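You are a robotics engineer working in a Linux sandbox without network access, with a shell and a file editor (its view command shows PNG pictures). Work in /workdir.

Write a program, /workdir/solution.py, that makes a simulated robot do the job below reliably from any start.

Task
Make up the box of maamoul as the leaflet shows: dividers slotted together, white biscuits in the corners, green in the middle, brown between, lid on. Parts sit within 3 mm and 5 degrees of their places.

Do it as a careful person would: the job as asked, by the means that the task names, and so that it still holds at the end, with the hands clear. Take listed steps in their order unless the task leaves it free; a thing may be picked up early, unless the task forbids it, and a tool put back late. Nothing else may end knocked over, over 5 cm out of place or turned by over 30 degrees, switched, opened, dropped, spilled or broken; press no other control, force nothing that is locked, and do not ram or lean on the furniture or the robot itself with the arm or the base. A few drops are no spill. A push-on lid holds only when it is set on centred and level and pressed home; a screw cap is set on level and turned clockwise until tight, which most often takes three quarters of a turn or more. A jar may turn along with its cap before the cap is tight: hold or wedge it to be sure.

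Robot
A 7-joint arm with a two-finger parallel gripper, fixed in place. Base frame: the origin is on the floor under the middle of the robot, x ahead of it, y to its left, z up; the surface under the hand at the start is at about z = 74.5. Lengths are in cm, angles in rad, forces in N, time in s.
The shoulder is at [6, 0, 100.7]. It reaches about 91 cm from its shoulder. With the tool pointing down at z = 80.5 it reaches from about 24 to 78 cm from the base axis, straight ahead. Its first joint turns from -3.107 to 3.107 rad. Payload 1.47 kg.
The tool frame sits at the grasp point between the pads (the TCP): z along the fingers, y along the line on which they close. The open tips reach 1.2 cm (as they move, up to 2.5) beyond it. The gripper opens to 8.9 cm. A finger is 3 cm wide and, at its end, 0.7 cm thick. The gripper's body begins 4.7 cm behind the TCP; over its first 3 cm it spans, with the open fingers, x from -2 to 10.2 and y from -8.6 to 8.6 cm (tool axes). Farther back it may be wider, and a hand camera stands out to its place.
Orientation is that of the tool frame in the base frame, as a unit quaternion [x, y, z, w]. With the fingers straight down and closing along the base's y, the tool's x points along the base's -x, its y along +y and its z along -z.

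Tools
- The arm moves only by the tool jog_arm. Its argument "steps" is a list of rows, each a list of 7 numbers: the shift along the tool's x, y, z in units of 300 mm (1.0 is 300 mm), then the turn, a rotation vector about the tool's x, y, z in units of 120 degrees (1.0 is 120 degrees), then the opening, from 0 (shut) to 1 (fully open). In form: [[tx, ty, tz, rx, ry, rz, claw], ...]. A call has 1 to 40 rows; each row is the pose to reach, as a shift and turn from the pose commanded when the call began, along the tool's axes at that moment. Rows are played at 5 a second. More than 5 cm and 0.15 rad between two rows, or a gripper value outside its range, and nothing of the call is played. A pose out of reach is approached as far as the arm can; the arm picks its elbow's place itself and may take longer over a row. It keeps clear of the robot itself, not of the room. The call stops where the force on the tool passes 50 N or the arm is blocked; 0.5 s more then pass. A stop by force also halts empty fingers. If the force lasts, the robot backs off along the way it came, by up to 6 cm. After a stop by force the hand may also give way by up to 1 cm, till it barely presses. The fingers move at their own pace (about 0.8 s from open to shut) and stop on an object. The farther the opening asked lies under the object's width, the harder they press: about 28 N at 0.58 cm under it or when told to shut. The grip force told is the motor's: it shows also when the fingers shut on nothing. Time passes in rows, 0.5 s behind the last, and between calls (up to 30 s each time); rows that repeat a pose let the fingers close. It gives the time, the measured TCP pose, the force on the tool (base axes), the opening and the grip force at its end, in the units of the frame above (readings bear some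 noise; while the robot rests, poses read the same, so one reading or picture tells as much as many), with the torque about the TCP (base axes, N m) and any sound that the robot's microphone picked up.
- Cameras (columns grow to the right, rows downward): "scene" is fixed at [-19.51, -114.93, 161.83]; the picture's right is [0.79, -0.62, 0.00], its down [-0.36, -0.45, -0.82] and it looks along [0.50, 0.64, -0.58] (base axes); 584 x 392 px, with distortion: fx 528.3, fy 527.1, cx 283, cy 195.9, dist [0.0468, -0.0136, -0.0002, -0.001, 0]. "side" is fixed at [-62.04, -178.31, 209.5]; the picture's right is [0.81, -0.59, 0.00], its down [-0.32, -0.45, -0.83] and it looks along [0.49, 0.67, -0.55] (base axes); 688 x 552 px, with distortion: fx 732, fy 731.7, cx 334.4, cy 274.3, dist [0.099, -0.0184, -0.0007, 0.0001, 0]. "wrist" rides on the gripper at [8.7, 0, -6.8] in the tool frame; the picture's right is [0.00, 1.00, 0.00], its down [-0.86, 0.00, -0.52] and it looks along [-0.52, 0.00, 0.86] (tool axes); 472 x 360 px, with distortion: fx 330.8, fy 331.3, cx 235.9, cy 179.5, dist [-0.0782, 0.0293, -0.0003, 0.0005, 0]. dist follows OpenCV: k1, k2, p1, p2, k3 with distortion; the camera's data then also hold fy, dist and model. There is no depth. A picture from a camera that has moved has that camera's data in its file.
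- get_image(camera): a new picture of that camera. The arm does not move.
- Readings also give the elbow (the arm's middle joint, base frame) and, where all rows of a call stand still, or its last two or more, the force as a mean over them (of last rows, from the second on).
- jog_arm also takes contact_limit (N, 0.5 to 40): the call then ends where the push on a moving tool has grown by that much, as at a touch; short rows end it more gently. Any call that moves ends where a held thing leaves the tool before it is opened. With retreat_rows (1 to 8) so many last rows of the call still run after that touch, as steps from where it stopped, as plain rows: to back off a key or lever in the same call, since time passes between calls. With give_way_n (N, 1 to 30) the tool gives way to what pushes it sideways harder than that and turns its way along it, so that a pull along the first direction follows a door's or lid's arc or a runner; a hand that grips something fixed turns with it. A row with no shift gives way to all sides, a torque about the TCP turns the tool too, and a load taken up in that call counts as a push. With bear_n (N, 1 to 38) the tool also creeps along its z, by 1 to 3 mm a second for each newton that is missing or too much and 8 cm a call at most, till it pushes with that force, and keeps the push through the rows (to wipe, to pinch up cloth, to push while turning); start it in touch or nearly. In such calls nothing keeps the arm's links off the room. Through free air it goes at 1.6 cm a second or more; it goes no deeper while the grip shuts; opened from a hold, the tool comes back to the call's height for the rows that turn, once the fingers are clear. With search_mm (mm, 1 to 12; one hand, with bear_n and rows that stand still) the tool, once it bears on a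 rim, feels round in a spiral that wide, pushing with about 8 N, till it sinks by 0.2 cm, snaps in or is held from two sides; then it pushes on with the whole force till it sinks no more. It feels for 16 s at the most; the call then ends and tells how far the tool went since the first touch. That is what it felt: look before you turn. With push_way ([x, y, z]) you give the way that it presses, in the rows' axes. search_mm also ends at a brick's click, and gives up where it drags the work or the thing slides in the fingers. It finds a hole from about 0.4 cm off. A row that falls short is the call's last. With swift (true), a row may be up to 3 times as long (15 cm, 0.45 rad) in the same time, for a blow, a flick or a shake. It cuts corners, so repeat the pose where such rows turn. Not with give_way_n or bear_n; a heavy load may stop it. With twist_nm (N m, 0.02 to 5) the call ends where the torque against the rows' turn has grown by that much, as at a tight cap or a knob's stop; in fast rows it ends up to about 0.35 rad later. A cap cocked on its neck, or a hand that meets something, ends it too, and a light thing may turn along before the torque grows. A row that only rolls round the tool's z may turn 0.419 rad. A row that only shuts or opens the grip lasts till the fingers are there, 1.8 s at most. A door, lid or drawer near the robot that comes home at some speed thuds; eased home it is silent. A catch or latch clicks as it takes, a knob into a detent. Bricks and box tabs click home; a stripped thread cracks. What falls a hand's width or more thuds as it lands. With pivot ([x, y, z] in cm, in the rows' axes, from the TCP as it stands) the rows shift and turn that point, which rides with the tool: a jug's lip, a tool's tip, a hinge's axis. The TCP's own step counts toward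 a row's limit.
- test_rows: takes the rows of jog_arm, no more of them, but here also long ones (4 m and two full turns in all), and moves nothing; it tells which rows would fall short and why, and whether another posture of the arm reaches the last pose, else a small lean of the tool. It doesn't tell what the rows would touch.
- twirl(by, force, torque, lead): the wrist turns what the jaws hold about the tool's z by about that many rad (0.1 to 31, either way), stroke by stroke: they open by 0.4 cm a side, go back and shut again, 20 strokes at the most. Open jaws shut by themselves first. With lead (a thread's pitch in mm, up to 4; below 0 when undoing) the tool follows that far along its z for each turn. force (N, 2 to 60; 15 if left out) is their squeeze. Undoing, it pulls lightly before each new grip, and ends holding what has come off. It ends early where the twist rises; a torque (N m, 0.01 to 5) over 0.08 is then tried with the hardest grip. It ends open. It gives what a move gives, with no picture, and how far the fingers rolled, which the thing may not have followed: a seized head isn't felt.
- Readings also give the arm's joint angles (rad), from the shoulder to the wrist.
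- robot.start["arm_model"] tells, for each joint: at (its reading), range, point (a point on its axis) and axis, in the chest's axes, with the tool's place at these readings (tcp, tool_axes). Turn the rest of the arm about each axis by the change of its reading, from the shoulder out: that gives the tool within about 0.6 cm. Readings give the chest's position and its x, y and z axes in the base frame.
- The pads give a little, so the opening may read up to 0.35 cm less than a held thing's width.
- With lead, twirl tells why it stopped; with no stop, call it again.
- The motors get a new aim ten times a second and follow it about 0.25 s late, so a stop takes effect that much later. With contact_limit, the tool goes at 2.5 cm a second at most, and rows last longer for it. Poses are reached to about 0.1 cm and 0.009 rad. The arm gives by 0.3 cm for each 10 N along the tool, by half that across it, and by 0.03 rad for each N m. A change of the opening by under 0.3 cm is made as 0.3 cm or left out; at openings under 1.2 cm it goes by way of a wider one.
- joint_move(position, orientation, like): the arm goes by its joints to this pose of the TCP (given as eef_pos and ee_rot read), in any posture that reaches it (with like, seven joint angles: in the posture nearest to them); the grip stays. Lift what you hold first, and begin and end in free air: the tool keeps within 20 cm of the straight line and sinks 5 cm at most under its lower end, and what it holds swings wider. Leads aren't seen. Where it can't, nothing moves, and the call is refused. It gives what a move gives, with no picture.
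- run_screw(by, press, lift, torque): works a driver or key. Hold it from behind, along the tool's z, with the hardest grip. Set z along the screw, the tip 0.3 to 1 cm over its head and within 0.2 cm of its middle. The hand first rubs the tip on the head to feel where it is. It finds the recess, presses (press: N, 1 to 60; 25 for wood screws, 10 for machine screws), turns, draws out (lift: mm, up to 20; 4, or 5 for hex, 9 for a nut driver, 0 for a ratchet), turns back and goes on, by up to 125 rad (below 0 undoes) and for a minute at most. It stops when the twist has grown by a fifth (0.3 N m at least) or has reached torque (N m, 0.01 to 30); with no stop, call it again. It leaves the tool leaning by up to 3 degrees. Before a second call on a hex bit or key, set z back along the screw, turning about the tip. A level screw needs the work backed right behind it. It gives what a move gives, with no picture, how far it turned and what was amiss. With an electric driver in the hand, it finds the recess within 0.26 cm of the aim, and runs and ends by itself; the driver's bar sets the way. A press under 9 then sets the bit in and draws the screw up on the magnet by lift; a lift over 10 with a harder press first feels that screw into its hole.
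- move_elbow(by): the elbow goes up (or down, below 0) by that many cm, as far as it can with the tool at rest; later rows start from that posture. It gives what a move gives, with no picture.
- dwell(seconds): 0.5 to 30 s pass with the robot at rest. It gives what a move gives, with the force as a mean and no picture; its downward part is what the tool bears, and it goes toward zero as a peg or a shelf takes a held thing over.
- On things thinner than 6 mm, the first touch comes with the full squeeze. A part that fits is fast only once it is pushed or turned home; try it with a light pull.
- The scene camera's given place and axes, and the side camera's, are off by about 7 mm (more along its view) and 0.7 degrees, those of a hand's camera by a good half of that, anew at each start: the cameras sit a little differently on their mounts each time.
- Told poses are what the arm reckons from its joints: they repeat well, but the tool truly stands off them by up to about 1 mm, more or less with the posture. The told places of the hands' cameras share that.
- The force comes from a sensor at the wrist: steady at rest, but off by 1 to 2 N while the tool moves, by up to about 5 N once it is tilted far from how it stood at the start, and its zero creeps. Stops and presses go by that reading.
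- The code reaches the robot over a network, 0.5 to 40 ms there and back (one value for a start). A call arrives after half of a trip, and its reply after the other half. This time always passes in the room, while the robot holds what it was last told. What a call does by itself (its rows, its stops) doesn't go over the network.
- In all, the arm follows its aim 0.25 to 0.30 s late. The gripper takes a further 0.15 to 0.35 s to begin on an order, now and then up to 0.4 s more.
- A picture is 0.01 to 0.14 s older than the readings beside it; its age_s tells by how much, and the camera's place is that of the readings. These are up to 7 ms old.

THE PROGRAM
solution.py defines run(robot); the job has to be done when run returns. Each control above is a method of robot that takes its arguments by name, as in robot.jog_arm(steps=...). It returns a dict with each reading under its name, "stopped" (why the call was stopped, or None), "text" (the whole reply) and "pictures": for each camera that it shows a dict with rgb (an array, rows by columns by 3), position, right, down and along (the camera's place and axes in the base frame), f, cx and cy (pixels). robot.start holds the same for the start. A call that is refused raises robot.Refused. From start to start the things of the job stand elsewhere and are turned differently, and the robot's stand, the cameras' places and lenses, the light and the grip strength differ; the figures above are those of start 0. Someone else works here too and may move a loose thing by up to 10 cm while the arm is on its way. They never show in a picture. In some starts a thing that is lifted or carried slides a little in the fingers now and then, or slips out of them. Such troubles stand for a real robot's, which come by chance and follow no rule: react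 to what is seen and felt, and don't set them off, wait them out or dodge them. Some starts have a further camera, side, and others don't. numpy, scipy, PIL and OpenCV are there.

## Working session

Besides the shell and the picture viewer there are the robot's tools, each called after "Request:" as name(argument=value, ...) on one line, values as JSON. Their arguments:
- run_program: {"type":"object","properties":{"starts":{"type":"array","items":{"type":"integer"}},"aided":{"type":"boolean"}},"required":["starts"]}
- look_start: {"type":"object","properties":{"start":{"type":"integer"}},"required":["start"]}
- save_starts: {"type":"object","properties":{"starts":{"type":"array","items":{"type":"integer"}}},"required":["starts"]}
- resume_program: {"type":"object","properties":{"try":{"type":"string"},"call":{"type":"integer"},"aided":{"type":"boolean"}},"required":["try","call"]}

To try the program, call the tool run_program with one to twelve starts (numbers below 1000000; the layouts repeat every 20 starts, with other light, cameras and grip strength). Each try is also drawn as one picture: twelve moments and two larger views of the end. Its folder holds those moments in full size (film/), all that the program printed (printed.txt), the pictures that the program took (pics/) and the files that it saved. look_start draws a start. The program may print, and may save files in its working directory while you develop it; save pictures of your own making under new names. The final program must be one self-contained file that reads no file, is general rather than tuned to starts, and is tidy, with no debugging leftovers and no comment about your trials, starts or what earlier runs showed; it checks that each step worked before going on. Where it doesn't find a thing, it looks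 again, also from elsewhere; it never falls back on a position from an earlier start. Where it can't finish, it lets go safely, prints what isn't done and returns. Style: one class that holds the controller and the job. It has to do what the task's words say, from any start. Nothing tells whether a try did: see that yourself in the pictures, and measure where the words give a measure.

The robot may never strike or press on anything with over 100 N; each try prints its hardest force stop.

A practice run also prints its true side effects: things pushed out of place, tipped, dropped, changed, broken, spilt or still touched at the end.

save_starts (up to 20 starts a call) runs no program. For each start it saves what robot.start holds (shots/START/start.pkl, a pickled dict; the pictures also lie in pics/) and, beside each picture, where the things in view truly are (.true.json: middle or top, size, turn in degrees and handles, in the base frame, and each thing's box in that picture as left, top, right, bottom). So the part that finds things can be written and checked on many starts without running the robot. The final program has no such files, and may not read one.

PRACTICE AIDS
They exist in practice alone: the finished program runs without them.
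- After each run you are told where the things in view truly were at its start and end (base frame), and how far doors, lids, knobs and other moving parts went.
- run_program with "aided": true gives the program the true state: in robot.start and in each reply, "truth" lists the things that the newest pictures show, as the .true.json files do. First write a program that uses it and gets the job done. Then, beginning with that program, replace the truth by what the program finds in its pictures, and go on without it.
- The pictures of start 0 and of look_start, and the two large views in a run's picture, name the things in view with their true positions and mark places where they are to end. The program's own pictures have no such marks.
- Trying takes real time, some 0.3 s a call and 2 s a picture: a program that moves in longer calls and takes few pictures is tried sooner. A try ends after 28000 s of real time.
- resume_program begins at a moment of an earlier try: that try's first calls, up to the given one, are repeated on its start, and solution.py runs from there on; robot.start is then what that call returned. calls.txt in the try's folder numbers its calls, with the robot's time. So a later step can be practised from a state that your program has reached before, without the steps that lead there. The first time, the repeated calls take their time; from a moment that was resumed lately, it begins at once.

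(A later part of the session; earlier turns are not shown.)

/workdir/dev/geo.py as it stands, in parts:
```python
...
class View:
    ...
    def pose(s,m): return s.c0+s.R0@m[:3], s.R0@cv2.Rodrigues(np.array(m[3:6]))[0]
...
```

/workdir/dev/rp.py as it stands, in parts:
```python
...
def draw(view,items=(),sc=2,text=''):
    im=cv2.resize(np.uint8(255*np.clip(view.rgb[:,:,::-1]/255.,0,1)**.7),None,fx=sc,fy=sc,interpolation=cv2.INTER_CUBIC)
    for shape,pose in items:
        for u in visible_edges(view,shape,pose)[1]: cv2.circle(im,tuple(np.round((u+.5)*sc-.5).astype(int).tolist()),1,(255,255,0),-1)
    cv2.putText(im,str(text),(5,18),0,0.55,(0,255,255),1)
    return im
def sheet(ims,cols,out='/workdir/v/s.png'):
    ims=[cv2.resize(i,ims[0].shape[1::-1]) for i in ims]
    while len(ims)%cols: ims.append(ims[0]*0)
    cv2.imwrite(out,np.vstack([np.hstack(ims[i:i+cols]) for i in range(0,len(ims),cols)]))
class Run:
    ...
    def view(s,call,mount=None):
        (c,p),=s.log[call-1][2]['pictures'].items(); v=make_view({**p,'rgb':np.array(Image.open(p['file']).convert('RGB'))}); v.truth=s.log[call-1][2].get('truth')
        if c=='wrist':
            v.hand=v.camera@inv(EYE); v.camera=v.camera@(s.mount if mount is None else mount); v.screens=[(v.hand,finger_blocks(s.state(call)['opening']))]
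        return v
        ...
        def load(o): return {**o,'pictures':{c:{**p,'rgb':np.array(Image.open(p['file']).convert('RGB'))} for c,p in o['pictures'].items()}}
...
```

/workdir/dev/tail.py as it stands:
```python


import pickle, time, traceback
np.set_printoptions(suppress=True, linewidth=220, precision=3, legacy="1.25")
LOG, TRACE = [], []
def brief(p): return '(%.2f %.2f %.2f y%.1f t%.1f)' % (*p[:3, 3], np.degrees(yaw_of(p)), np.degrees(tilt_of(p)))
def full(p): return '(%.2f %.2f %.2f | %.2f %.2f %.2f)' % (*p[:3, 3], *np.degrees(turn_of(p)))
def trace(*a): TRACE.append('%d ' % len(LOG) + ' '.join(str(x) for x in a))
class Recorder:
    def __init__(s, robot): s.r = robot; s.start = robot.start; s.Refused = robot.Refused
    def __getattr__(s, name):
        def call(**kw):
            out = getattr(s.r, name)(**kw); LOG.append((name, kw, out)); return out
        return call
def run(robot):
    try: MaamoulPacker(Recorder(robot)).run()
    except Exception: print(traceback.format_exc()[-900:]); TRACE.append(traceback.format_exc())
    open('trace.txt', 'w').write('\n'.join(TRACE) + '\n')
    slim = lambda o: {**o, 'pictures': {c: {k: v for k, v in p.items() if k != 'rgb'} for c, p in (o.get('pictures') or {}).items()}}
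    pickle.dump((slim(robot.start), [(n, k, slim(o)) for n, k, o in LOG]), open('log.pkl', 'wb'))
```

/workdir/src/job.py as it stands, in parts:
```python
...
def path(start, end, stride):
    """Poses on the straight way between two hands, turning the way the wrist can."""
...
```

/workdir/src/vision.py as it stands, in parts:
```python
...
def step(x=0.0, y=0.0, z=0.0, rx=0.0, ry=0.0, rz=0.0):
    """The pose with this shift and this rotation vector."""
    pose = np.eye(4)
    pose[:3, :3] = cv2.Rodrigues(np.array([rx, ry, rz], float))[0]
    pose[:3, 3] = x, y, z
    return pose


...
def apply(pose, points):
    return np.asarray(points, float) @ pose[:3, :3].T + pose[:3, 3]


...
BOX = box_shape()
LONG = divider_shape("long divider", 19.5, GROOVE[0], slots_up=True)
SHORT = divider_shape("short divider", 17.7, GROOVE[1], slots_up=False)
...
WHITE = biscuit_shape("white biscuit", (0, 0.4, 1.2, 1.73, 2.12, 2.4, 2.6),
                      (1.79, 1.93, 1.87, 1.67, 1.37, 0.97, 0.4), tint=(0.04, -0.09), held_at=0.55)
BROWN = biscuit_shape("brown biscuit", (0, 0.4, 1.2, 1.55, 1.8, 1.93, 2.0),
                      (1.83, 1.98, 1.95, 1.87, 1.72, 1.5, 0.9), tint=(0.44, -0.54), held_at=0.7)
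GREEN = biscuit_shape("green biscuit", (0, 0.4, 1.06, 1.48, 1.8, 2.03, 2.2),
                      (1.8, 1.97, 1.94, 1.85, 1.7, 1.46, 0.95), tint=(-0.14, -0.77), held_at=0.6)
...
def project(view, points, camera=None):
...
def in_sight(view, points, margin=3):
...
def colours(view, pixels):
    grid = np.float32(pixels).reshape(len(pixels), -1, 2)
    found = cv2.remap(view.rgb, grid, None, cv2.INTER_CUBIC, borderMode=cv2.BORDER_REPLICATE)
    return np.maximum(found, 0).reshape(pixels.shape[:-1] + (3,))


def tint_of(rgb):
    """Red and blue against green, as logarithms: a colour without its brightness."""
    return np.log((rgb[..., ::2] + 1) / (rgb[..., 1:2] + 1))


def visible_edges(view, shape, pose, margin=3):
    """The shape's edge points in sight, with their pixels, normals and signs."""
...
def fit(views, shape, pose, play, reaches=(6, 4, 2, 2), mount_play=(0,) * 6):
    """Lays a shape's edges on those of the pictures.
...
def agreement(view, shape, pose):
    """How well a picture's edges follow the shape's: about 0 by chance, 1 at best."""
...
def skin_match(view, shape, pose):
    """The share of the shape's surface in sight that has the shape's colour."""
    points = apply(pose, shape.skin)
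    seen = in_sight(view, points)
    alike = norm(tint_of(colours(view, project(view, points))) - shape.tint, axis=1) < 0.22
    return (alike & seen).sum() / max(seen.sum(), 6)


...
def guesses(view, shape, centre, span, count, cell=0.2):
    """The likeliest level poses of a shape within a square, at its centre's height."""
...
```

Request:
run_program(starts=[1,10], aided=true)

```text
start 1: the program ran to its end; ended at 653 s after 322 calls; force stops 0; side effects: none; picture: runs/013_start1/film.png
truly, at the start (base frame, cm): inlaid box middle [53.1, -8.1, 76.8], turned -90.0 degrees; long divider middle [48.0, 14.8, 76.3], turned -2.0 degrees; short divider middle [42.9, -26.4, 76.3], turned 9.0 degrees; long divider middle [47.8, 10.0, 76.3], turned -2.0 degrees; short divider middle [43.6, -30.9, 76.3], turned 9.0 degrees; walnut maamoul middle [41.2, 33.3, 76.3], turned -92.0 degrees; walnut maamoul middle [41.0, 27.3, 76.3], turned -55.0 degrees; walnut maamoul middle [48.7, 33.0, 76.3], turned -18.0 degrees; walnut maamoul middle [56.2, 32.7, 76.3], turned 19.0 degrees; date maamoul middle [40.7, 21.3, 76.0], turned -92.0 degrees; date maamoul middle [48.5, 27.0, 76.0], turned -55.0 degrees; date maamoul middle [48.2, 21.0, 76.0], turned -18.0 degrees; date maamoul middle [56.0, 26.7, 76.0], turned 19.0 degrees; pistachio maamoul middle [55.7, 20.7, 76.1], turned -92.0 degrees; inlaid box lid middle [45.7, -43.3, 76.6], turned 9.0 degrees; maamoul tray middle [48.3, 21.8, 75.1], turned -92.0 degrees
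truly, at the end (base frame, cm): inlaid box middle [53.1, -8.2, 76.8], turned -90.0 degrees; long divider middle [50.2, -8.2, 76.4], turned -90.0 degrees; short divider middle [53.1, -11.4, 76.4], turned 0.0 degrees; long divider middle [56.1, -8.2, 76.4], turned -90.0 degrees; short divider middle [53.1, -5.0, 76.4], turned 0.0 degrees; walnut maamoul middle [59.0, -14.6, 76.4], turned -177.0 degrees; walnut maamoul middle [47.5, -14.6, 76.4], turned -57.0 degrees; walnut maamoul middle [59.0, -1.9, 76.4], turned -24.0 degrees; walnut maamoul middle [52.3, -1.2, 76.5], turned 125.0 degrees; date maamoul middle [40.7, 21.3, 76.0], turned -92.0 degrees; date maamoul middle [48.5, 27.0, 76.0], turned -55.0 degrees; date maamoul middle [48.2, 21.0, 76.0], turned -18.0 degrees; date maamoul middle [56.0, 26.7, 76.0], turned 19.0 degrees; pistachio maamoul middle [55.7, 20.7, 76.1], turned -92.0 degrees; inlaid box lid middle [45.7, -43.4, 76.6], turned 9.0 degrees; maamoul box leaflet middle [79.3, 1.1, 87.8], turned -85.0 degrees
Trying the white biscuit again: the way into the cell is not free
Trying the white biscuit again: the white biscuit is not where it was
Trying the white biscuit again: the white biscuit is not where it was
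Trying the white biscuit again: the white biscuit is not where it was
Trying the white biscuit again: the white biscuit is not where it was
Trying the white biscuit again: the white biscuit is not where it was
Trying the white biscuit again: the white biscuit is not where it was
Trying the white biscuit again: the white biscuit is not where it was
Trying the white biscuit again: the white biscuit is not where it was
Trying the white biscuit again: the white biscuit is not where it was
Trying the white biscuit again: the white biscuit is not where it was
Trying the white biscuit again: the white biscuit is not where it was
Trying the white biscuit again: the white biscuit is not where it was
Trying the white biscuit again: the white biscuit is not where it was
Stopped: a white biscuit could not be put in its place. Not in place: white biscuit, brown biscuit, brown biscuit, brown biscuit, brown biscuit, green biscuit, lid.

start 10: the program ran to its end; ended at 542 s after 250 calls; force stops 0; side effects: maamoul walnut3 is still touched; picture: runs/013_start10/film.png
truly, at the start (base frame, cm): inlaid box middle [50.4, 39.1, 76.8], turned -46.0 degrees; long divider middle [35.8, 57.0, 76.3], turned 45.0 degrees; short divider middle [64.6, 24.9, 76.3], turned 35.0 degrees; long divider middle [39.2, 53.6, 76.3], turned 45.0 degrees; short divider middle [67.3, 21.1, 76.3], turned 35.0 degrees; walnut maamoul middle [17.7, 64.5, 76.3], turned -45.0 degrees; walnut maamoul middle [21.9, 60.3, 76.3], turned -8.0 degrees; walnut maamoul middle [23.0, 69.8, 76.3], turned 29.0 degrees; walnut maamoul middle [28.3, 75.1, 76.3], turned 66.0 degrees; date maamoul middle [26.1, 56.0, 76.0], turned -45.0 degrees; date maamoul middle [27.2, 65.6, 76.0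], turned -8.0 degrees; date maamoul middle [31.4, 61.3, 76.0], turned 29.0 degrees; date maamoul middle [32.5, 70.9, 76.0], turned 66.0 degrees; pistachio maamoul middle [38.6, 67.3, 76.1], turned 111.0 degrees; inlaid box lid middle [74.6, 10.9, 76.6], turned 35.0 degrees; maamoul tray middle [30.9, 61.9, 75.1], turned -45.0 degrees
truly, at the end (base frame, cm): inlaid box middle [50.5, 39.0, 76.8], turned -45.0 degrees; long divider middle [48.5, 36.9, 76.4], turned -45.0 degrees; short divider middle [52.8, 36.7, 76.4], turned 45.0 degrees; long divider middle [52.6, 41.0, 76.4], turned -45.0 degrees; short divider middle [48.3, 41.3, 76.4], turned 45.0 degrees; walnut maamoul middle [59.1, 38.5, 76.4], turned -128.0 degrees; walnut maamoul middle [51.2, 30.4, 76.4], turned 1.0 degrees; walnut maamoul middle [50.9, 30.4, 79.0], turned 36.0 degrees; walnut maamoul middle [50.9, 30.3, 82.0], turned 37.0 degrees; date maamoul middle [26.1, 56.1, 76.0], turned -45.0 degrees; date maamoul middle [27.2, 65.6, 76.0], turned -8.0 degrees; date maamoul middle [31.4, 61.4, 76.0], turned 29.0 degrees; date maamoul middle [32.5, 70.9, 76.0], turned 66.0 degrees; pistachio maamoul middle [38.6, 67.4, 76.1], turned 111.0 degrees; inlaid box lid middle [74.6, 10.9, 76.6], turned 35.0 degrees; divider tray middle [71.7, 14.9, 75.1], turned -55.0 degrees
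Trying the white biscuit again: the white biscuit is not where it was
Trying the white biscuit again: the white biscuit is not where it was
Trying the white biscuit again: the white biscuit is not where it was
Trying the white biscuit again: the white biscuit is not where it was
Trying the white biscuit again: the white biscuit is not where it was
Trying the white biscuit again: the white biscuit has slipped
Trying the white biscuit again: the white biscuit is not where it was
Trying the white biscuit again: the white biscuit has slipped
Trying the white biscuit again: the white biscuit is not where it was
Trying the white biscuit again: the white biscuit has slipped
Stopped: a white biscuit could not be put in its place. Not in place: white biscuit, white biscuit, white biscuit, brown biscuit, brown biscuit, brown biscuit, brown biscuit, green biscuit, lid.
```

```bash
cd /workdir
cat > dev/t.sh <<'E'
#!/bin/bash
# t.sh RUN.START [from] [to] [egrep pattern]
d=$(printf '/workdir/runs/%03d_start%d' ${1%.*} ${1#*.})
awk -v a=${2:-0} -v b=${3:-9999} '$1>=a && $1<=b' $d/trace.txt | grep -E "${4:-.}" | grep -v squeeze | sed 's/ biscuit//g; s/ divider//g; s/ y-\?0.0 t0.0//g; s/ t0.0//g; s/ | -\?0.00 -\?0.00 -\?0.00//' | cut -c1-170
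E
chmod +x dev/t.sh; dev/t.sh 13.1 100 260; echo; dev/t.sh 13.10 100 215
```

```text
101 found white [('(41.28 33.34 75.13)', 0.68), ('(41.06 27.40 75.16)', 0.68), ('(56.25 32.76 74.98)', 0.65), ('(48.76 33.06 75.01)', 0.54)]
101 grasp (41.28 33.34 75.13) (40.96 32.96 78.00 y49.1) 1.27 0.1
101 confirm white (41.25 33.36 75.03) 0.69
103 confirm white (41.28 33.27 75.03) 0.55
110 held white (0.11 -0.02 0.01) 0.56 3.89 2.5
110 box (53.23 -8.16 79.16 y-90.2) 0.8
112 release (-0.01 0.01 0.03 | -0.12 0.11 0.23)
116 box (53.24 -8.14 79.14 y-90.3) 0.81
116 seated white (-0.02 0.01 0.00) 0.44
118 found white [('(41.06 27.35 75.15)', 0.72), ('(56.27 32.75 75.02)', 0.62), ('(48.77 33.05 75.01)', 0.54)]
118 grasp (41.06 27.35 75.15) (41.45 27.66 78.02 y38.0) 1.32 0.0
118 confirm white (41.02 27.35 75.03) 0.72
120 confirm white (41.04 27.26 75.03) 0.49
126 held white (0.12 -0.01 0.07) 0.7 4.0 3.0
126 box (53.29 -8.18 79.15 y-90.2) 0.73
128 release (0.10 -0.04 0.05 | 0.11 -0.04 -0.05)
132 box (53.24 -8.17 79.17 y-90.3) 0.79
132 seated white (0.16 -0.06 0.00) 0.42
134 found white [('(56.24 32.73 75.01)', 0.58), ('(48.73 33.05 74.96)', 0.53)]
134 grasp (48.73 33.05 74.96) (48.37 32.71 77.83 y43.5) 1.12 0.1
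134 confirm white (48.74 33.04 75.03) 0.53
136 confirm white (48.76 33.00 75.03) 0.45
142 held white (0.09 0.04 0.05) 0.54 3.92 4.0
142 box (53.22 -8.16 79.13 y-90.2) 0.83
144 release (-0.01 -0.01 -0.01 | 0.07 -0.14 0.10)
148 box (53.21 -8.16 79.14 y-90.2) 0.87
148 seated white (-0.01 -0.05 0.00) 0.34
150 found white [('(56.23 32.73 75.02)', 0.55)]
150 grasp (56.23 32.73 75.02) (55.76 32.89 77.89 y-18.5) 1.06 -0.91
150 confirm white (56.23 32.73 75.03) 0.55
152 confirm white (56.24 32.73 75.03) 0.4
158 held white (0.03 0.07 0.04) 0.38 3.89 2.4
158 box (53.21 -8.16 79.14 y-90.2) 0.85
160 TROUBLE the way into the cell is not free (58.72 -2.02 80.58 y37.4 t0.1) [0.4, 0.2, -0.3]
162 box (53.23 -8.16 79.14 y-90.2) 0.78
162 seated white (-0.01 -0.04 0.00) 0.32
164 SEARCHING white white 0
166 SEARCHING white white -1.2
168 SEARCHING white white -2.3
170 SEARCHING white white 1.2
173 found white [('(52.82 -3.00 74.92)', 0.51)]
173 grasp (52.82 -3.00 74.92) (52.32 -2.97 77.79 y-3.7) 1.11 0.0
173 confirm white (52.77 -2.85 75.03) 0.54
175 confirm white (52.82 -2.76 75.03) 0.2
175 TROUBLE the white is not where it was (52.29 -2.82 81.11 y-3.5) [0.4, 0.4, -0.2]
177 box (53.23 -8.14 79.16 y-90.2) 0.86
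177 seated white (0.00 -0.03 0.00) 0.37
179 SEARCHING white white 0
181 SEARCHING white white -1.2
183 found white [('(61.66 34.63 74.96)', 0.37)]
183 grasp (61.66 34.63 74.96) (61.34 35.02 77.83 y129.3) 0.8 1.69
183 confirm white (61.55 34.64 75.03) 0.39
186 confirm white (61.63 34.41 75.03) 0.25
186 TROUBLE the white is not where it was (61.26 35.02 81.06 y129.3) [0.4, 0.3, -0.6]
189 box (53.21 -8.18 79.11 y-90.2) 0.81
189 seated white (0.03 -1.06 0.00) 0.08
191 found white [('(36.55 35.91 75.01)', 0.36)]
191 grasp (36.55 35.91 75.01) (36.91 36.25 77.88 y43.9) 0.95 -0.1
191 confirm white (36.56 35.90 75.03) 0.37
193 confirm white (36.39 36.15 75.03) 0.09
193 TROUBLE the white is not where it was (36.90 36.20 81.07 y44.0) [0.5, 0.3, -0.1]
195 box (53.21 -8.18 79.11 y-90.2) 0.81
195 seated white (0.02 -1.11 0.00) 0.07
197 SEARCHING white white 0
199 SEARCHING white white -1.2
201 SEARCHING white white -2.3
203 SEARCHING white white 1.2
206 found white [('(52.75 -2.94 74.95)', 0.53)]
206 grasp (52.75 -2.94 74.95) (53.24 -2.97 77.82 y-3.6) 1.13 0.0
206 confirm white (52.74 -2.85 75.03) 0.52
208 confirm white (52.61 -2.73 75.03) 0.14
208 TROUBLE the white is not where it was (53.24 -2.94 81.09 y-3.6) [0.4, 0.5, -0.2]
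210 box (53.21 -8.18 79.13 y-90.2) 0.81
210 seated white (0.07 -0.98 0.00) 0.06
212 SEARCHING white white 0
214 SEARCHING white white -1.2
216 found white [('(61.67 34.66 74.95)', 0.4)]
216 grasp (61.67 34.66 74.95) (61.35 35.05 77.82 y129.3) 0.83 1.69
216 confirm white (61.53 34.66 75.03) 0.36
219 confirm white (61.64 34.40 75.03) 0.21
219 TROUBLE the white is not where it was (61.20 35.01 81.08 y129.2) [0.5, 0.4, -0.3]
222 box (53.22 -8.19 79.13 y-90.2) 0.81
222 seated white (0.08 -1.08 0.00) 0.07
224 SEARCHING white white 0
224 elbow [-0.625, -0.487, 1.054, 2.33, 0.682, 0.747, -0.492]
227 SEARCHING white white -1.2
229 SEARCHING white white -2.3
231 SEARCHING white white 1.2
234 found white [('(52.81 -2.95 74.93)', 0.45)]
234 grasp (52.81 -2.95 74.93) (53.31 -2.98 77.80 y-3.6) 1.05 0.0
234 confirm white (52.80 -2.82 75.03) 0.45
236 confirm white (53.14 -2.78 75.03) 0.25
236 TROUBLE the white is not where it was (53.32 -2.89 81.11 y-3.5) [0.5, 0.3, -0.3]
238 box (53.23 -8.16 79.12 y-90.2) 0.81
238 seated white (-0.16 -0.82 0.00) 0.15
240 SEARCHING white white 0
242 SEARCHING white white -1.2
244 SEARCHING white white -2.3
246 SEARCHING white white 1.2
249 found white [('(52.78 -2.86 74.96)', 0.54)]
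249 grasp (52.78 -2.86 74.96) (53.28 -2.89 77.83 y-3.5) 1.14 0.0
249 confirm white (52.78 -2.77 75.03) 0.54
251 confirm white (53.18 -2.70 75.03) 0.24
251 TROUBLE the white is not where it was (53.30 -2.87 81.10 y-3.5) [0.3, 0.3, -0.4]
253 box (53.22 -8.18 79.12 y-90.2) 0.81
253 seated white (0.10 -1.05 0.00) 0.09
255 SEARCHING white white 0
257 SEARCHING white white -1.2
259 SEARCHING white white -2.3

100 found white [('(17.56 64.43 75.20)', 0.74), ('(21.77 60.17 75.13)', 0.67), ('(22.80 69.72 75.06)', 0.6), ('(28.11 75.03 75.08)', 0.55), ('(34.78 40.90 75.06)', 0.37)]
100 grasp (17.56 64.43 75.20) (17.57 63.93 78.07 y91.3) 1.32 0.2
100 confirm white (17.50 64.41 75.07) 0.74
102 confirm white (17.53 64.44 75.07) 0.37
109 held white (0.10 0.00 0.06) 0.62 3.88 3.5
109 box (50.38 38.94 79.22 y-45.0) 0.76
111 release (0.00 0.01 -0.02 | 0.07 0.01 -0.28)
115 box (50.36 38.93 79.20 y-45.1) 0.82
115 seated white (-0.26 0.03 0.00) 0.39
118 NUDGE (-0.02 -0.01 -0.06 | -0.14 -0.07 -0.13)
122 box (50.39 38.94 79.18 y-45.0) 0.83
122 seated white (-0.06 -0.04 0.00) 0.41
124 found white [('(21.77 60.13 75.12)', 0.61), ('(22.82 69.70 75.09)', 0.6), ('(28.13 75.00 75.05)', 0.59)]
124 grasp (21.77 60.13 75.12) (21.89 60.62 77.99 y75.3) 1.21 0.0
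124 confirm white (21.75 60.12 75.07) 0.61
126 confirm white (21.80 60.18 75.07) 0.6
132 held white (0.18 -0.02 0.06) 0.6 3.95 3.6
132 box (50.39 38.96 79.19 y-45.0) 0.77
134 release (-0.00 -0.01 -0.03 | -0.16 -0.00 -0.07)
138 box (50.40 38.96 79.19 y-45.0) 0.76
138 seated white (0.07 -0.24 0.00) 0.29
140 found white [('(22.81 69.73 75.04)', 0.65), ('(28.10 75.05 75.03)', 0.64)]
140 grasp (22.81 69.73 75.04) (22.87 70.00 77.90 y76.5 t5.7) 1.15 0.0
140 confirm white (22.81 69.73 75.07) 0.65
142 confirm white (22.84 69.75 75.07) 0.56
150 held white (0.05 0.01 0.03) 0.41 3.88 2.9
150 box (50.39 38.92 79.19 y-45.0) 0.78
152 release (0.05 -0.03 0.23 | -0.16 0.01 -0.07)
156 box (50.40 38.95 79.20 y-45.0) 0.74
156 seated white (0.22 0.43 0.00) 0.02
158 found white [('(28.10 75.02 75.05)', 0.63), ('(34.94 41.08 75.07)', 0.39)]
158 grasp (34.94 41.08 75.07) (35.22 41.49 77.94 y54.8) 0.99 0.0
158 confirm white (34.95 41.10 75.07) 0.36
160 confirm white (35.22 41.66 75.07) 0.15
160 TROUBLE the white is not where it was (35.27 41.49 81.45 y55.0) [-1.3, -1.7, 5.0]
162 box (50.40 38.96 79.21 y-45.0) 0.75
162 seated white (0.03 0.55 0.00) 0.03
164 found white [('(28.10 75.05 75.08)', 0.54)]
164 grasp (28.10 75.05 75.08) (28.27 74.68 77.76 y113.7 t22.9) 0.67 0.7
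164 confirm white (28.10 75.05 75.07) 0.54
166 confirm white (28.22 75.05 75.07) 0.3
166 TROUBLE the white is not where it was (28.32 74.68 80.85 y113.8 t22.8) [-0.5, -0.5, 0.2]
169 box (50.39 38.95 79.19 y-45.0) 0.75
169 seated white (0.18 0.48 0.00) 0.01
171 found white [('(28.10 75.02 75.09)', 0.54)]
171 grasp (28.10 75.02 75.09) (28.27 74.65 77.78 y113.7 t22.9) 0.67 0.7
171 confirm white (28.10 75.02 75.07) 0.56
173 confirm white (28.20 75.05 75.07) 0.23
173 TROUBLE the white is not where it was (28.28 74.64 80.84 y113.7 t23.1) [-0.5, -0.5, 0.2]
176 box (50.40 38.97 79.20 y-45.0) 0.75
176 seated white (0.06 0.58 0.00) 0.03
178 found white [('(28.12 75.00 75.03)', 0.57)]
178 grasp (28.12 75.00 75.03) (28.29 74.63 77.72 y113.7 t22.9) 0.7 0.7
178 confirm white (28.13 74.99 75.07) 0.57
180 confirm white (28.18 75.07 75.07) 0.24
180 TROUBLE the white is not where it was (28.35 74.59 80.90 y113.8 t22.7) [-0.6, -0.3, 0.1]
183 box (50.39 38.94 79.19 y-45.0) 0.75
183 seated white (-0.01 0.57 0.00) -0.02
185 found white [('(28.13 75.03 75.08)', 0.58)]
185 grasp (28.13 75.03 75.08) (28.30 74.66 77.77 y113.7 t22.9) 0.71 0.7
185 confirm white (28.13 75.03 75.07) 0.58
187 confirm white (28.19 75.04 75.07) 0.27
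187 TROUBLE the white is not where it was (28.28 74.67 80.95 y113.7 t22.8) [-0.6, -0.3, 0.0]
190 box (50.40 38.94 79.20 y-45.0) 0.75
190 seated white (0.13 0.52 0.00) 0.08
192 found white [('(28.09 75.04 75.06)', 0.57)]
192 grasp (28.09 75.04 75.06) (28.26 74.67 77.75 y113.7 t22.9) 0.69 0.7
192 confirm white (28.10 75.04 75.07) 0.57
194 confirm white (28.19 75.06 75.07) 0.36
200 held white (0.03 0.01 -0.00) 0.07 3.88 4.5
200 TROUBLE the white has slipped (50.77 29.95 83.43 y82.9 t22.9) [-0.5, -0.5, -0.1]
208 box (50.40 38.96 79.19 y-45.0) 0.76
208 seated white (0.04 0.57 0.00) 0.0
210 found white [('(28.18 74.96 75.10)', 0.58), ('(34.87 41.01 75.05)', 0.37)]
210 grasp (34.87 41.01 75.05) (35.16 41.41 77.92 y54.8) 0.97 0.0
210 confirm white (35.16 41.29 75.07) 0.18
210 TROUBLE the white is not where it was (29.00 62.93 98.92 y70.0 t22.9) [-0.3, -0.1, 0.1]
212 box (50.38 38.97 79.20 y-45.0) 0.76
212 seated white (0.31 0.25 0.00) 0.23
214 found white [('(28.16 74.99 75.03)', 0.65)]
214 grasp (28.16 74.99 75.03) (28.32 74.62 77.72 y113.6 t22.9) 0.77 0.7
214 confirm white (28.16 74.99 75.07) 0.64
```

```bash
cd /workdir && python3 - <<'E'
import sys; sys.path.insert(0,'dev')
from rp import *
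A,B,C=Run('13.1'),Run('13.10'),Run('12.7')
ims=[draw(A.view(i),(),1,f'13.1 {i}') for i in (148,162,183,189)]+[draw(B.view(i),(),1,f'13.10 {i}') for i in (138,158,166,200)]+[draw(C.view(i),(),1,f'12.7 {i}') for i in (282,302,452,565)]
sheet(ims,4)
E
```

```text
(no output)
```

View /workdir/v/s.png

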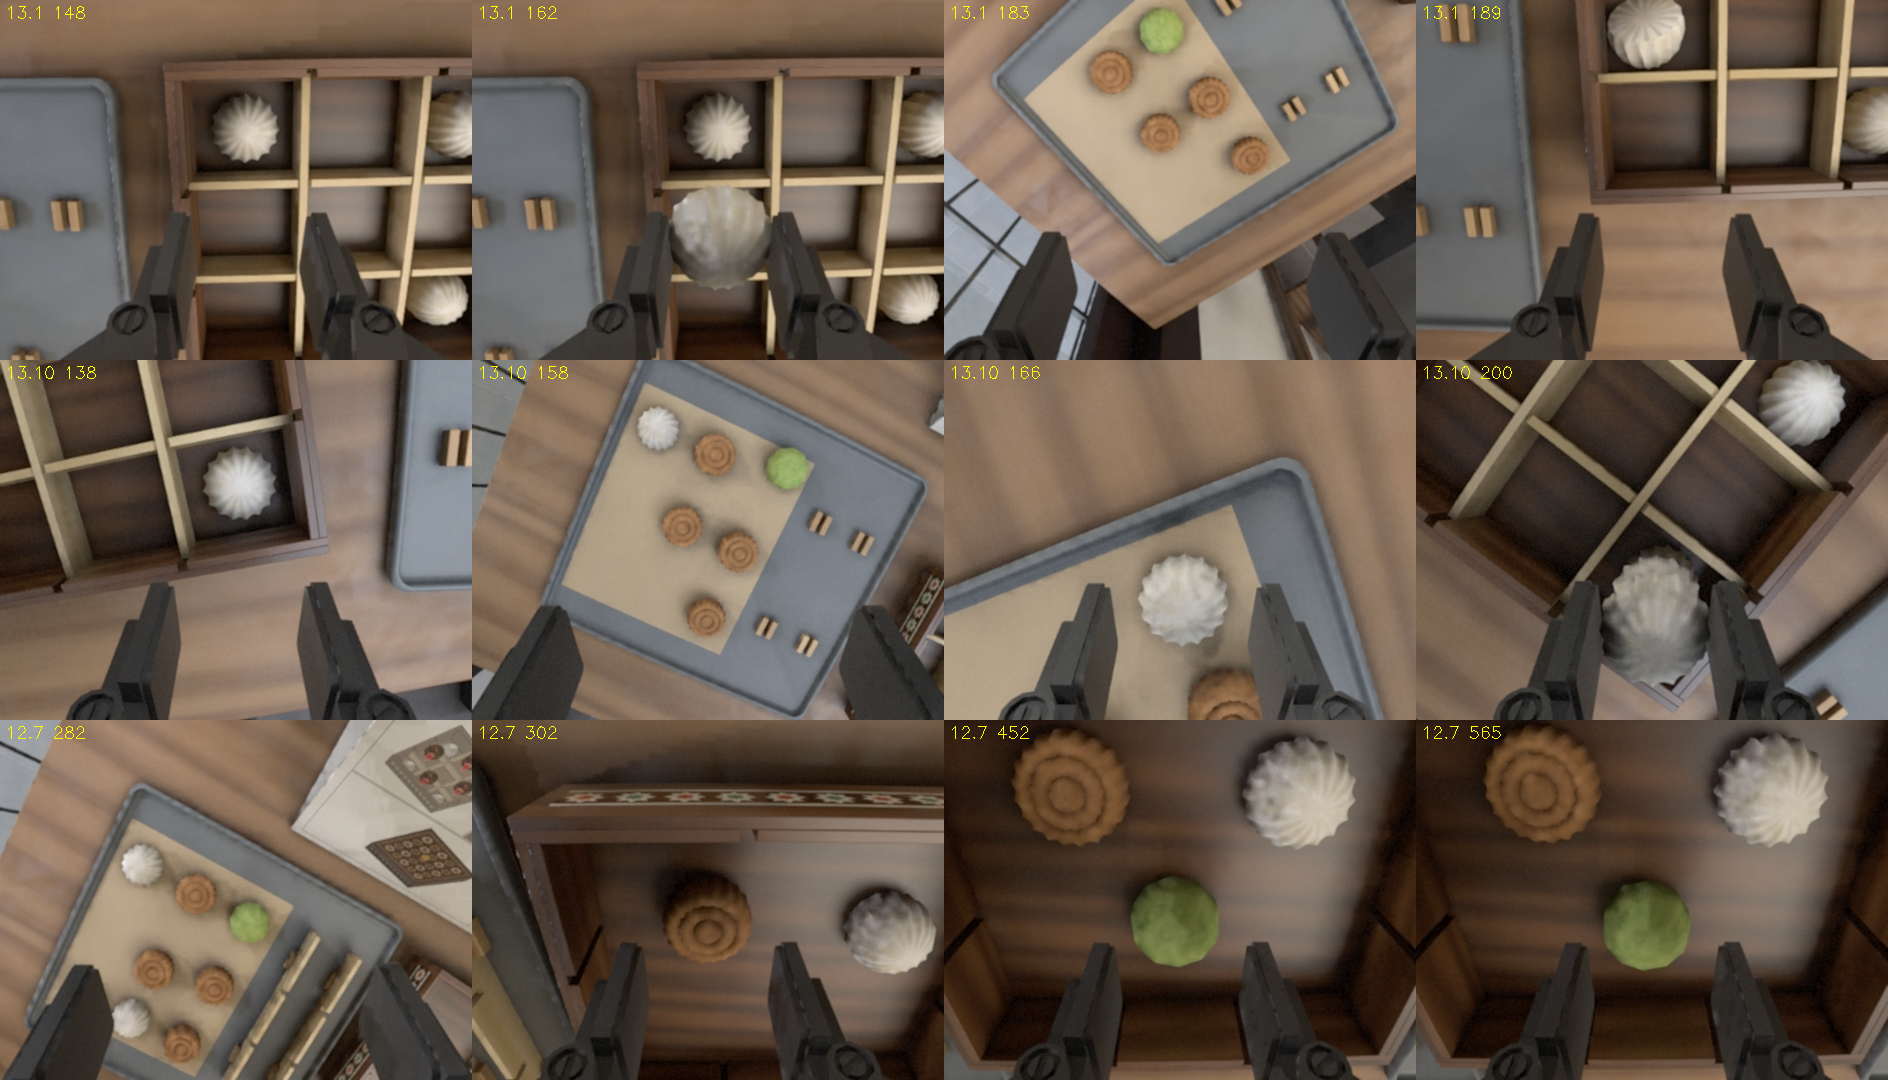

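```bash
cd /workdir && cat > dev/bset.py <<'E'
"""labelled biscuit candidates from aided runs -> dev/bset_RUN.pkl"""
import sys; sys.path.insert(0,'/workdir/dev')
from rp import *
K={'walnut':WHITE,'date':BROWN,'pistachio':GREEN}
for name in sys.argv[1:]:
    R=Run(name); out=[]; last=None
    for n,i in enumerate(R.pics):
        if i<17 or (name=='12.7' and n%3): continue
        v=R.view(i)
        if not hasattr(v,'hand'): continue
        T=[(x['name'].split()[0],np.array(x['centre']),x.get('tilt',0)) for x in v.truth if x['name'].endswith('maamoul')]
        eye,al=v.camera[:3,3],v.camera[:3,2]; d=(75.05-eye[2])/al[2]
        for kind,S in K.items():
            for k,c,t in T:
                if k==kind and t<5:
                    p=step(c[0],c[1],c[2]-S.height/2+.04)
                    if len(visible_edges(v,S,p)[0])>=24: out.append((name,i,kind,1,p))
            for g in guesses(v,S,eye+d*al,24+d,14):
                p=fit([v],S,g,(1,1,.2,0,0,0))[0]
                near=[norm(project(v,c[None])-project(v,apply(p,[[0,0,1]])))*norm(c-eye)/330 for k,c,t in T if k==kind]
                if min(near+[9])>3 and skin_match(v,S,p)>.75: out.append((name,i,kind,0,p))
    pickle.dump(out,open(f'/workdir/dev/bset_{name}.pkl','wb')); print(name,len(out),sum(o[3] for o in out))
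E
(python3 dev/bset.py 11.1 13.1 & python3 dev/bset.py 12.7 13.10; wait)
cat > dev/bs.py <<'E'
import sys; sys.path.insert(0,'/workdir/dev')
from rp import *
K={'walnut':WHITE,'date':BROWN,'pistachio':GREEN}
D=[o for f in sorted(glob.glob('/workdir/dev/bset_*.pkl')) for o in pickle.load(open(f,'rb'))]
RR={n:Run(n) for n in {o[0] for o in D}}; VV={}
def V(n,i):
    if (n,i) not in VV:
        v=RR[n].view(i); b=next((x for x in v.truth if x['name']=='inlaid box'),None)
        if b:
            v.screens.append((step(*b['centre'][:2],79.1,rz=np.radians(b['yaw'])),BOX.blocks))
        for x in v.truth:
            if x['name'].endswith('divider'): v.screens.append((step(*x['centre'][:2],x['centre'][2]+1.3,rz=np.radians(x['yaw'])),(LONG if 'long' in x['name'] else SHORT).blocks))
        VV[n,i]=v
    return VV[n,i]
D=[o for o in D if not o[3] or len(visible_edges(V(*o[:2]),K[o[2]],o[4])[0])>=30]
E
cat > /tmp/a.py <<'E'
exec(open('/workdir/dev/bs.py').read())
def score(view,shape,pose,w,sig,span,c):
    _,px,n,_=visible_edges(view,shape,pose)
    if not len(px): return 0
    s=view.focal[0]/norm(pose[:3,3]-view.camera[:3,3])
    soft=SimpleNamespace(rgb=cv2.GaussianBlur(view.rgb,(0,0),sig*s))
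    def f(p):
        rgb=colours(soft,p); return np.c_[tint_of(rgb),w*np.log(rgb.mean(1)+1)]
    a,b=(((f(px+span*s*k)-f(px-span*s*k))**2).sum(1) for k in (n,n[:,::-1]*[1,-1]))
    m=(a-b)/(a+b+c**2)
    return m.sum()/max(len(m),30)
P=[fit([V(n,i)],K[k],p,(1,1,0,0,0,0),(9,6,4,3))[0] if y else p for n,i,k,y,p in D]
for par in (None,(.25,.15,.25,.05),(.25,.15,.25,.1),(.15,.15,.25,.07),(.4,.15,.25,.1),(.25,.22,.3,.08),(.25,.1,.2,.08)):
    S=np.array([agreement(V(*o[:2]),K[o[2]],p) if par is None else score(V(*o[:2]),K[o[2]],p,*par) for o,p in zip(D,P)])
    print(par)
    for k in K:
        pos=np.sort([s for s,o in zip(S,D) if o[2]==k and o[3]]); neg=np.sort([s for s,o in zip(S,D) if o[2]==k and not o[3]]+[0])
        print('  ',k[:4],len(pos),np.round(np.percentile(pos,[0,2,5,50]),2),len(neg),np.round(np.percentile(neg,[90,99,99.7,100]),2))
E
python3 /tmp/a.py
```

```text
12.7 165 79
13.10 448 180
11.1 319 94
13.1 827 391
None
   waln 206 [0.04 0.07 0.13 0.51] 809 [0.37 0.47 0.52 0.59]
   date 379 [0.37 0.39 0.44 0.69] 208 [0.3  0.46 0.47 0.48]
   pist 102 [0.55 0.59 0.63 0.73] 1 [0. 0. 0. 0.]
(0.25, 0.15, 0.25, 0.05)
   waln 206 [0.03 0.38 0.44 0.8 ] 809 [0.41 0.58 0.61 0.66]
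   date 379 [0.67 0.87 0.89 0.95] 208 [0.43 0.52 0.58 0.65]
   pist 102 [0.88 0.88 0.92 0.96] 1 [0. 0. 0. 0.]
(0.25, 0.15, 0.25, 0.1)
   waln 206 [0.07 0.32 0.36 0.7 ] 809 [0.36 0.52 0.57 0.64]
   date 379 [0.62 0.82 0.83 0.88] 208 [0.35 0.45 0.52 0.58]
   pist 102 [0.85 0.86 0.9  0.92] 1 [0. 0. 0. 0.]
(0.15, 0.15, 0.25, 0.07)
   waln 206 [0.06 0.35 0.38 0.75] 809 [0.38 0.54 0.6  0.67]
   date 379 [0.68 0.83 0.88 0.93] 208 [0.38 0.47 0.52 0.6 ]
   pist 102 [0.87 0.89 0.92 0.95] 1 [0. 0. 0. 0.]
(0.4, 0.15, 0.25, 0.1)
   waln 206 [0.06 0.34 0.38 0.71] 809 [0.37 0.55 0.58 0.62]
   date 379 [0.59 0.81 0.82 0.88] 208 [0.38 0.5  0.55 0.59]
   pist 102 [0.83 0.83 0.89 0.92] 1 [0. 0. 0. 0.]
(0.25, 0.22, 0.3, 0.08)
   waln 206 [0.01 0.33 0.38 0.76] 809 [0.39 0.56 0.59 0.64]
   date 379 [0.64 0.83 0.86 0.91] 208 [0.38 0.5  0.54 0.59]
   pist 102 [0.85 0.86 0.89 0.94] 1 [0. 0. 0. 0.]
(0.25, 0.1, 0.2, 0.08)
   waln 206 [0.12 0.31 0.34 0.69] 809 [0.37 0.52 0.58 0.63]
   date 379 [0.64 0.79 0.85 0.9 ] 208 [0.35 0.45 0.51 0.57]
   pist 102 [0.86 0.87 0.91 0.93] 1 [0. 0. 0. 0.]
```

```bash
cd /workdir && cat > /tmp/b.py <<'E'
exec(open('/tmp/a.py').read().split('for par in')[0])
W=[(score(V(*o[:2]),WHITE,p,.25,.15,.25,.05),o,p) for o,p in zip(D,P) if o[2]=='walnut']
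def crop(s,o,p):
    v=V(*o[:2]); c=project(v,apply(p,[[0,0,1]]))[0]; r=int(3.6*330/norm(p[:3,3]-v.camera[:3,3]))
    im=cv2.getRectSubPix(draw(v,[(WHITE,p)],2),(4*r,4*r),tuple(map(float,2*c))); im=cv2.resize(im,(130,130),interpolation=cv2.INTER_AREA)
    cv2.putText(im,f'{s:.2f} {o[0]} {o[1]}',(2,12),0,.4,(0,255,255),1); return im
pos=sorted([w for w in W if w[1][3]],key=lambda w:w[0]); neg=sorted([w for w in W if not w[1][3]],key=lambda w:-w[0])
sheet([crop(*w) for w in pos[:48:2]+neg[:24]],12)
E
python3 /tmp/b.py
```

```text
(no output)
```

View /workdir/v/s.png

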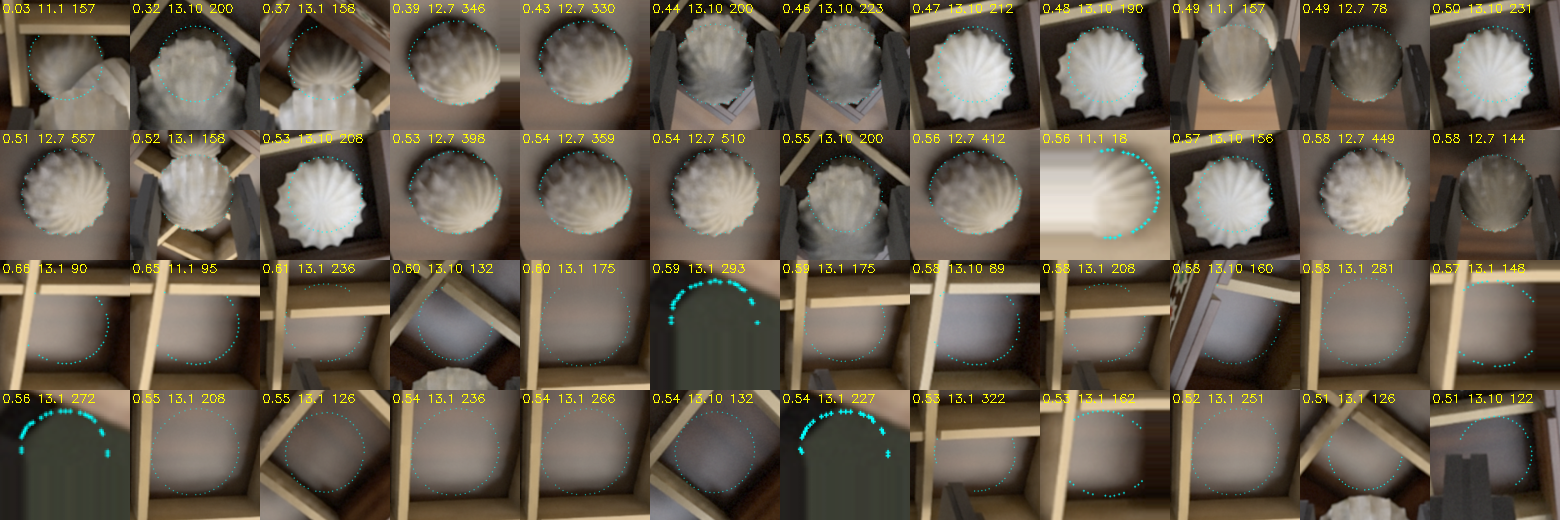

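```bash
cd /workdir && cat > /tmp/b.py <<'E'
exec(open('/tmp/a.py').read().split('for par in')[0])
def fluting(view,pose,rings,q):
    circle=np.exp(2j*np.pi*np.arange(64)/64)
    pts=apply(pose,[[(r*c.real,r*c.imag,z) for c in circle] for r,z in rings])
    light=np.log(colours(view,project(view,pts)).mean((0,2))+1)
    ripple=abs(2*light-np.roll(light,2)-np.roll(light,-2))
    seen=in_sight(view,pts[1])
    return np.percentile(ripple*seen,q)
W=[(score(V(*o[:2]),WHITE,p,.25,.15,.25,.05),o,p) for o,p in zip(D,P) if o[2]=='walnut']
W=[w for w in W if w[0]>.45]
for rings in (((1.37,2.1),(1.55,1.85),(1.7,1.6)),((1.2,2.2),(1.4,2.0),(1.55,1.8),(1.7,1.5),(1.8,1.1))):
  for q in (50,65,80):
    pos=[fluting(V(*o[:2]),p,rings,q) for s,o,p in W if o[3]]; neg=[fluting(V(*o[:2]),p,rings,q) for s,o,p in W if not o[3]]
    print(len(pos),np.percentile(pos,[0,2,5,20,50]),len(neg),np.percentile(neg,[50,80,90,95,100]))
print(sorted((round(s,2),round(fluting(V(*o[:2]),p,rings,50),3)) for s,o,p in W if not o[3] and s>.53))
print(sorted((round(fluting(V(*o[:2]),p,rings,50),3),round(s,2),o[:2],round(norm(p[:3,3]-V(*o[:2]).camera[:3,3]))) for s,o,p in W if o[3])[:12])
E
python3 /tmp/b.py
```

```text
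195 [0.    0.    0.038 0.1   0.138] 41 [0.039 0.057 0.087 0.088 0.115]
195 [0.015 0.035 0.07  0.148 0.197] 41 [0.068 0.092 0.119 0.147 0.213]
195 [0.066 0.096 0.131 0.218 0.305] 41 [0.105 0.169 0.208 0.218 0.266]
195 [0.    0.    0.023 0.075 0.111] 41 [0.035 0.049 0.063 0.08  0.087]
195 [0.001 0.009 0.057 0.108 0.164] 41 [0.055 0.08  0.1   0.114 0.131]
195 [0.032 0.084 0.103 0.168 0.24 ] 41 [0.093 0.133 0.155 0.164 0.233]
[(0.54, 0.0), (0.54, 0.026), (0.54, 0.037), (0.54, 0.04), (0.55, 0.029), (0.55, 0.041), (0.56, 0.0), (0.57, 0.031), (0.58, 0.027), (0.58, 0.032), (0.58, 0.073), (0.58, 0.08), (0.59, 0.0), (0.59, 0.06), (0.6, 0.035), (0.6, 0.049), (0.61, 0.031), (0.65, 0.063), (0.66, 0.063)]
[(0.0, 0.56, ('11.1', 18), 43), (0.0, 0.61, ('13.1', 21), 42), (0.0, 0.63, ('11.1', 20), 31), (0.0, 0.64, ('13.1', 41), 42), (0.0, 0.66, ('13.1', 43), 31), (0.0, 0.85, ('13.10', 40), 40), (0.0, 0.86, ('13.10', 20), 40), (0.003, 0.87, ('13.10', 42), 33), (0.02, 0.75, ('12.7', 20), 23), (0.022, 0.51, ('12.7', 291), 17), (0.023, 0.7, ('13.1', 41), 41), (0.024, 0.79, ('12.7', 282), 39)]
```

```bash
cd /workdir && cat > /tmp/b.py <<'E'
exec(open('/tmp/a.py').read().split('for par in')[0])
def spec(view,pose,rings):
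    circle=np.exp(2j*np.pi*np.arange(64)/64)
    pts=apply(pose,[[(r*c.real,r*c.imag,z) for c in circle] for r,z in rings])
    light=np.log(colours(view,project(view,pts)).mean((0,2))+1)
    ripple=np.clip(2*light-np.roll(light,2)-np.roll(light,-2),-.15,.15)*in_sight(view,pts[1])
    return abs(np.fft.rfft(ripple))**2
W=[(score(V(*o[:2]),WHITE,p,.25,.15,.25,.05),o,p) for o,p in zip(D,P) if o[2]=='walnut']
W=[w for w in W if w[0]>.4 and in_sight(V(*w[1][:2]),apply(w[2],WHITE.skin)).mean()>.8]
rings=((1.37,2.1),(1.55,1.85),(1.7,1.6))
print(np.bincount([spec(V(*o[:2]),p,rings).argmax() for s,o,p in W if o[3]]))
for name,fn in (('amp',lambda S:np.sqrt(S[15:18].sum())/32),('share',lambda S:S[14:19].sum()/(S.sum()+4))):
    F=[fn(spec(V(*o[:2]),p,rings)) for s,o,p in W]
    pos=[f for f,w in zip(F,W) if w[1][3]]; neg=[f for f,w in zip(F,W) if not w[1][3]]
    print(name,len(pos),np.percentile(pos,[0,2,5,20,50]),len(neg),np.percentile(neg,[50,80,90,95,100]))
    print(sorted((round(f,3),round(s,2),o[:2],round(norm(p[:3,3]-V(*o[:2]).camera[:3,3]))) for f,(s,o,p) in zip(F,W) if o[3])[:12])
E
python3 /tmp/b.py
```

```text
[ 0  0  0  0  0  0  0  0  0  0  1  0  7 21  7 72 71 10]
amp 189 [0.034 0.043 0.054 0.091 0.127] 78 [0.022 0.033 0.04  0.045 0.057]
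[(0.034, 0.53, ('13.10', 208), 19), (0.04, 0.49, ('13.10', 238), 19), (0.041, 0.48, ('13.10', 190), 19), (0.043, 0.47, ('13.10', 212), 19), (0.043, 0.52, ('13.10', 169), 19), (0.044, 0.5, ('13.10', 231), 19), (0.047, 0.5, ('13.10', 162), 19), (0.049, 0.54, ('13.10', 176), 19), (0.05, 0.46, ('13.10', 183), 19), (0.054, 0.79, ('13.1', 152), 16), (0.055, 0.57, ('13.10', 156), 19), (0.064, 0.78, ('11.1', 118), 14)]
share 189 [0.087 0.111 0.197 0.445 0.661] 78 [0.064 0.14  0.182 0.205 0.228]
[(0.087, 0.52, ('13.10', 169), 19), (0.101, 0.5, ('13.10', 162), 19), (0.106, 0.47, ('13.10', 212), 19), (0.11, 0.53, ('13.10', 208), 19), (0.111, 0.5, ('13.10', 231), 19), (0.132, 0.48, ('13.10', 190), 19), (0.138, 0.54, ('13.10', 176), 19), (0.14, 0.49, ('13.10', 238), 19), (0.194, 0.78, ('11.1', 118), 14), (0.195, 0.46, ('13.10', 183), 19), (0.199, 0.57, ('13.10', 156), 19), (0.237, 0.63, ('13.1', 142), 13)]
```

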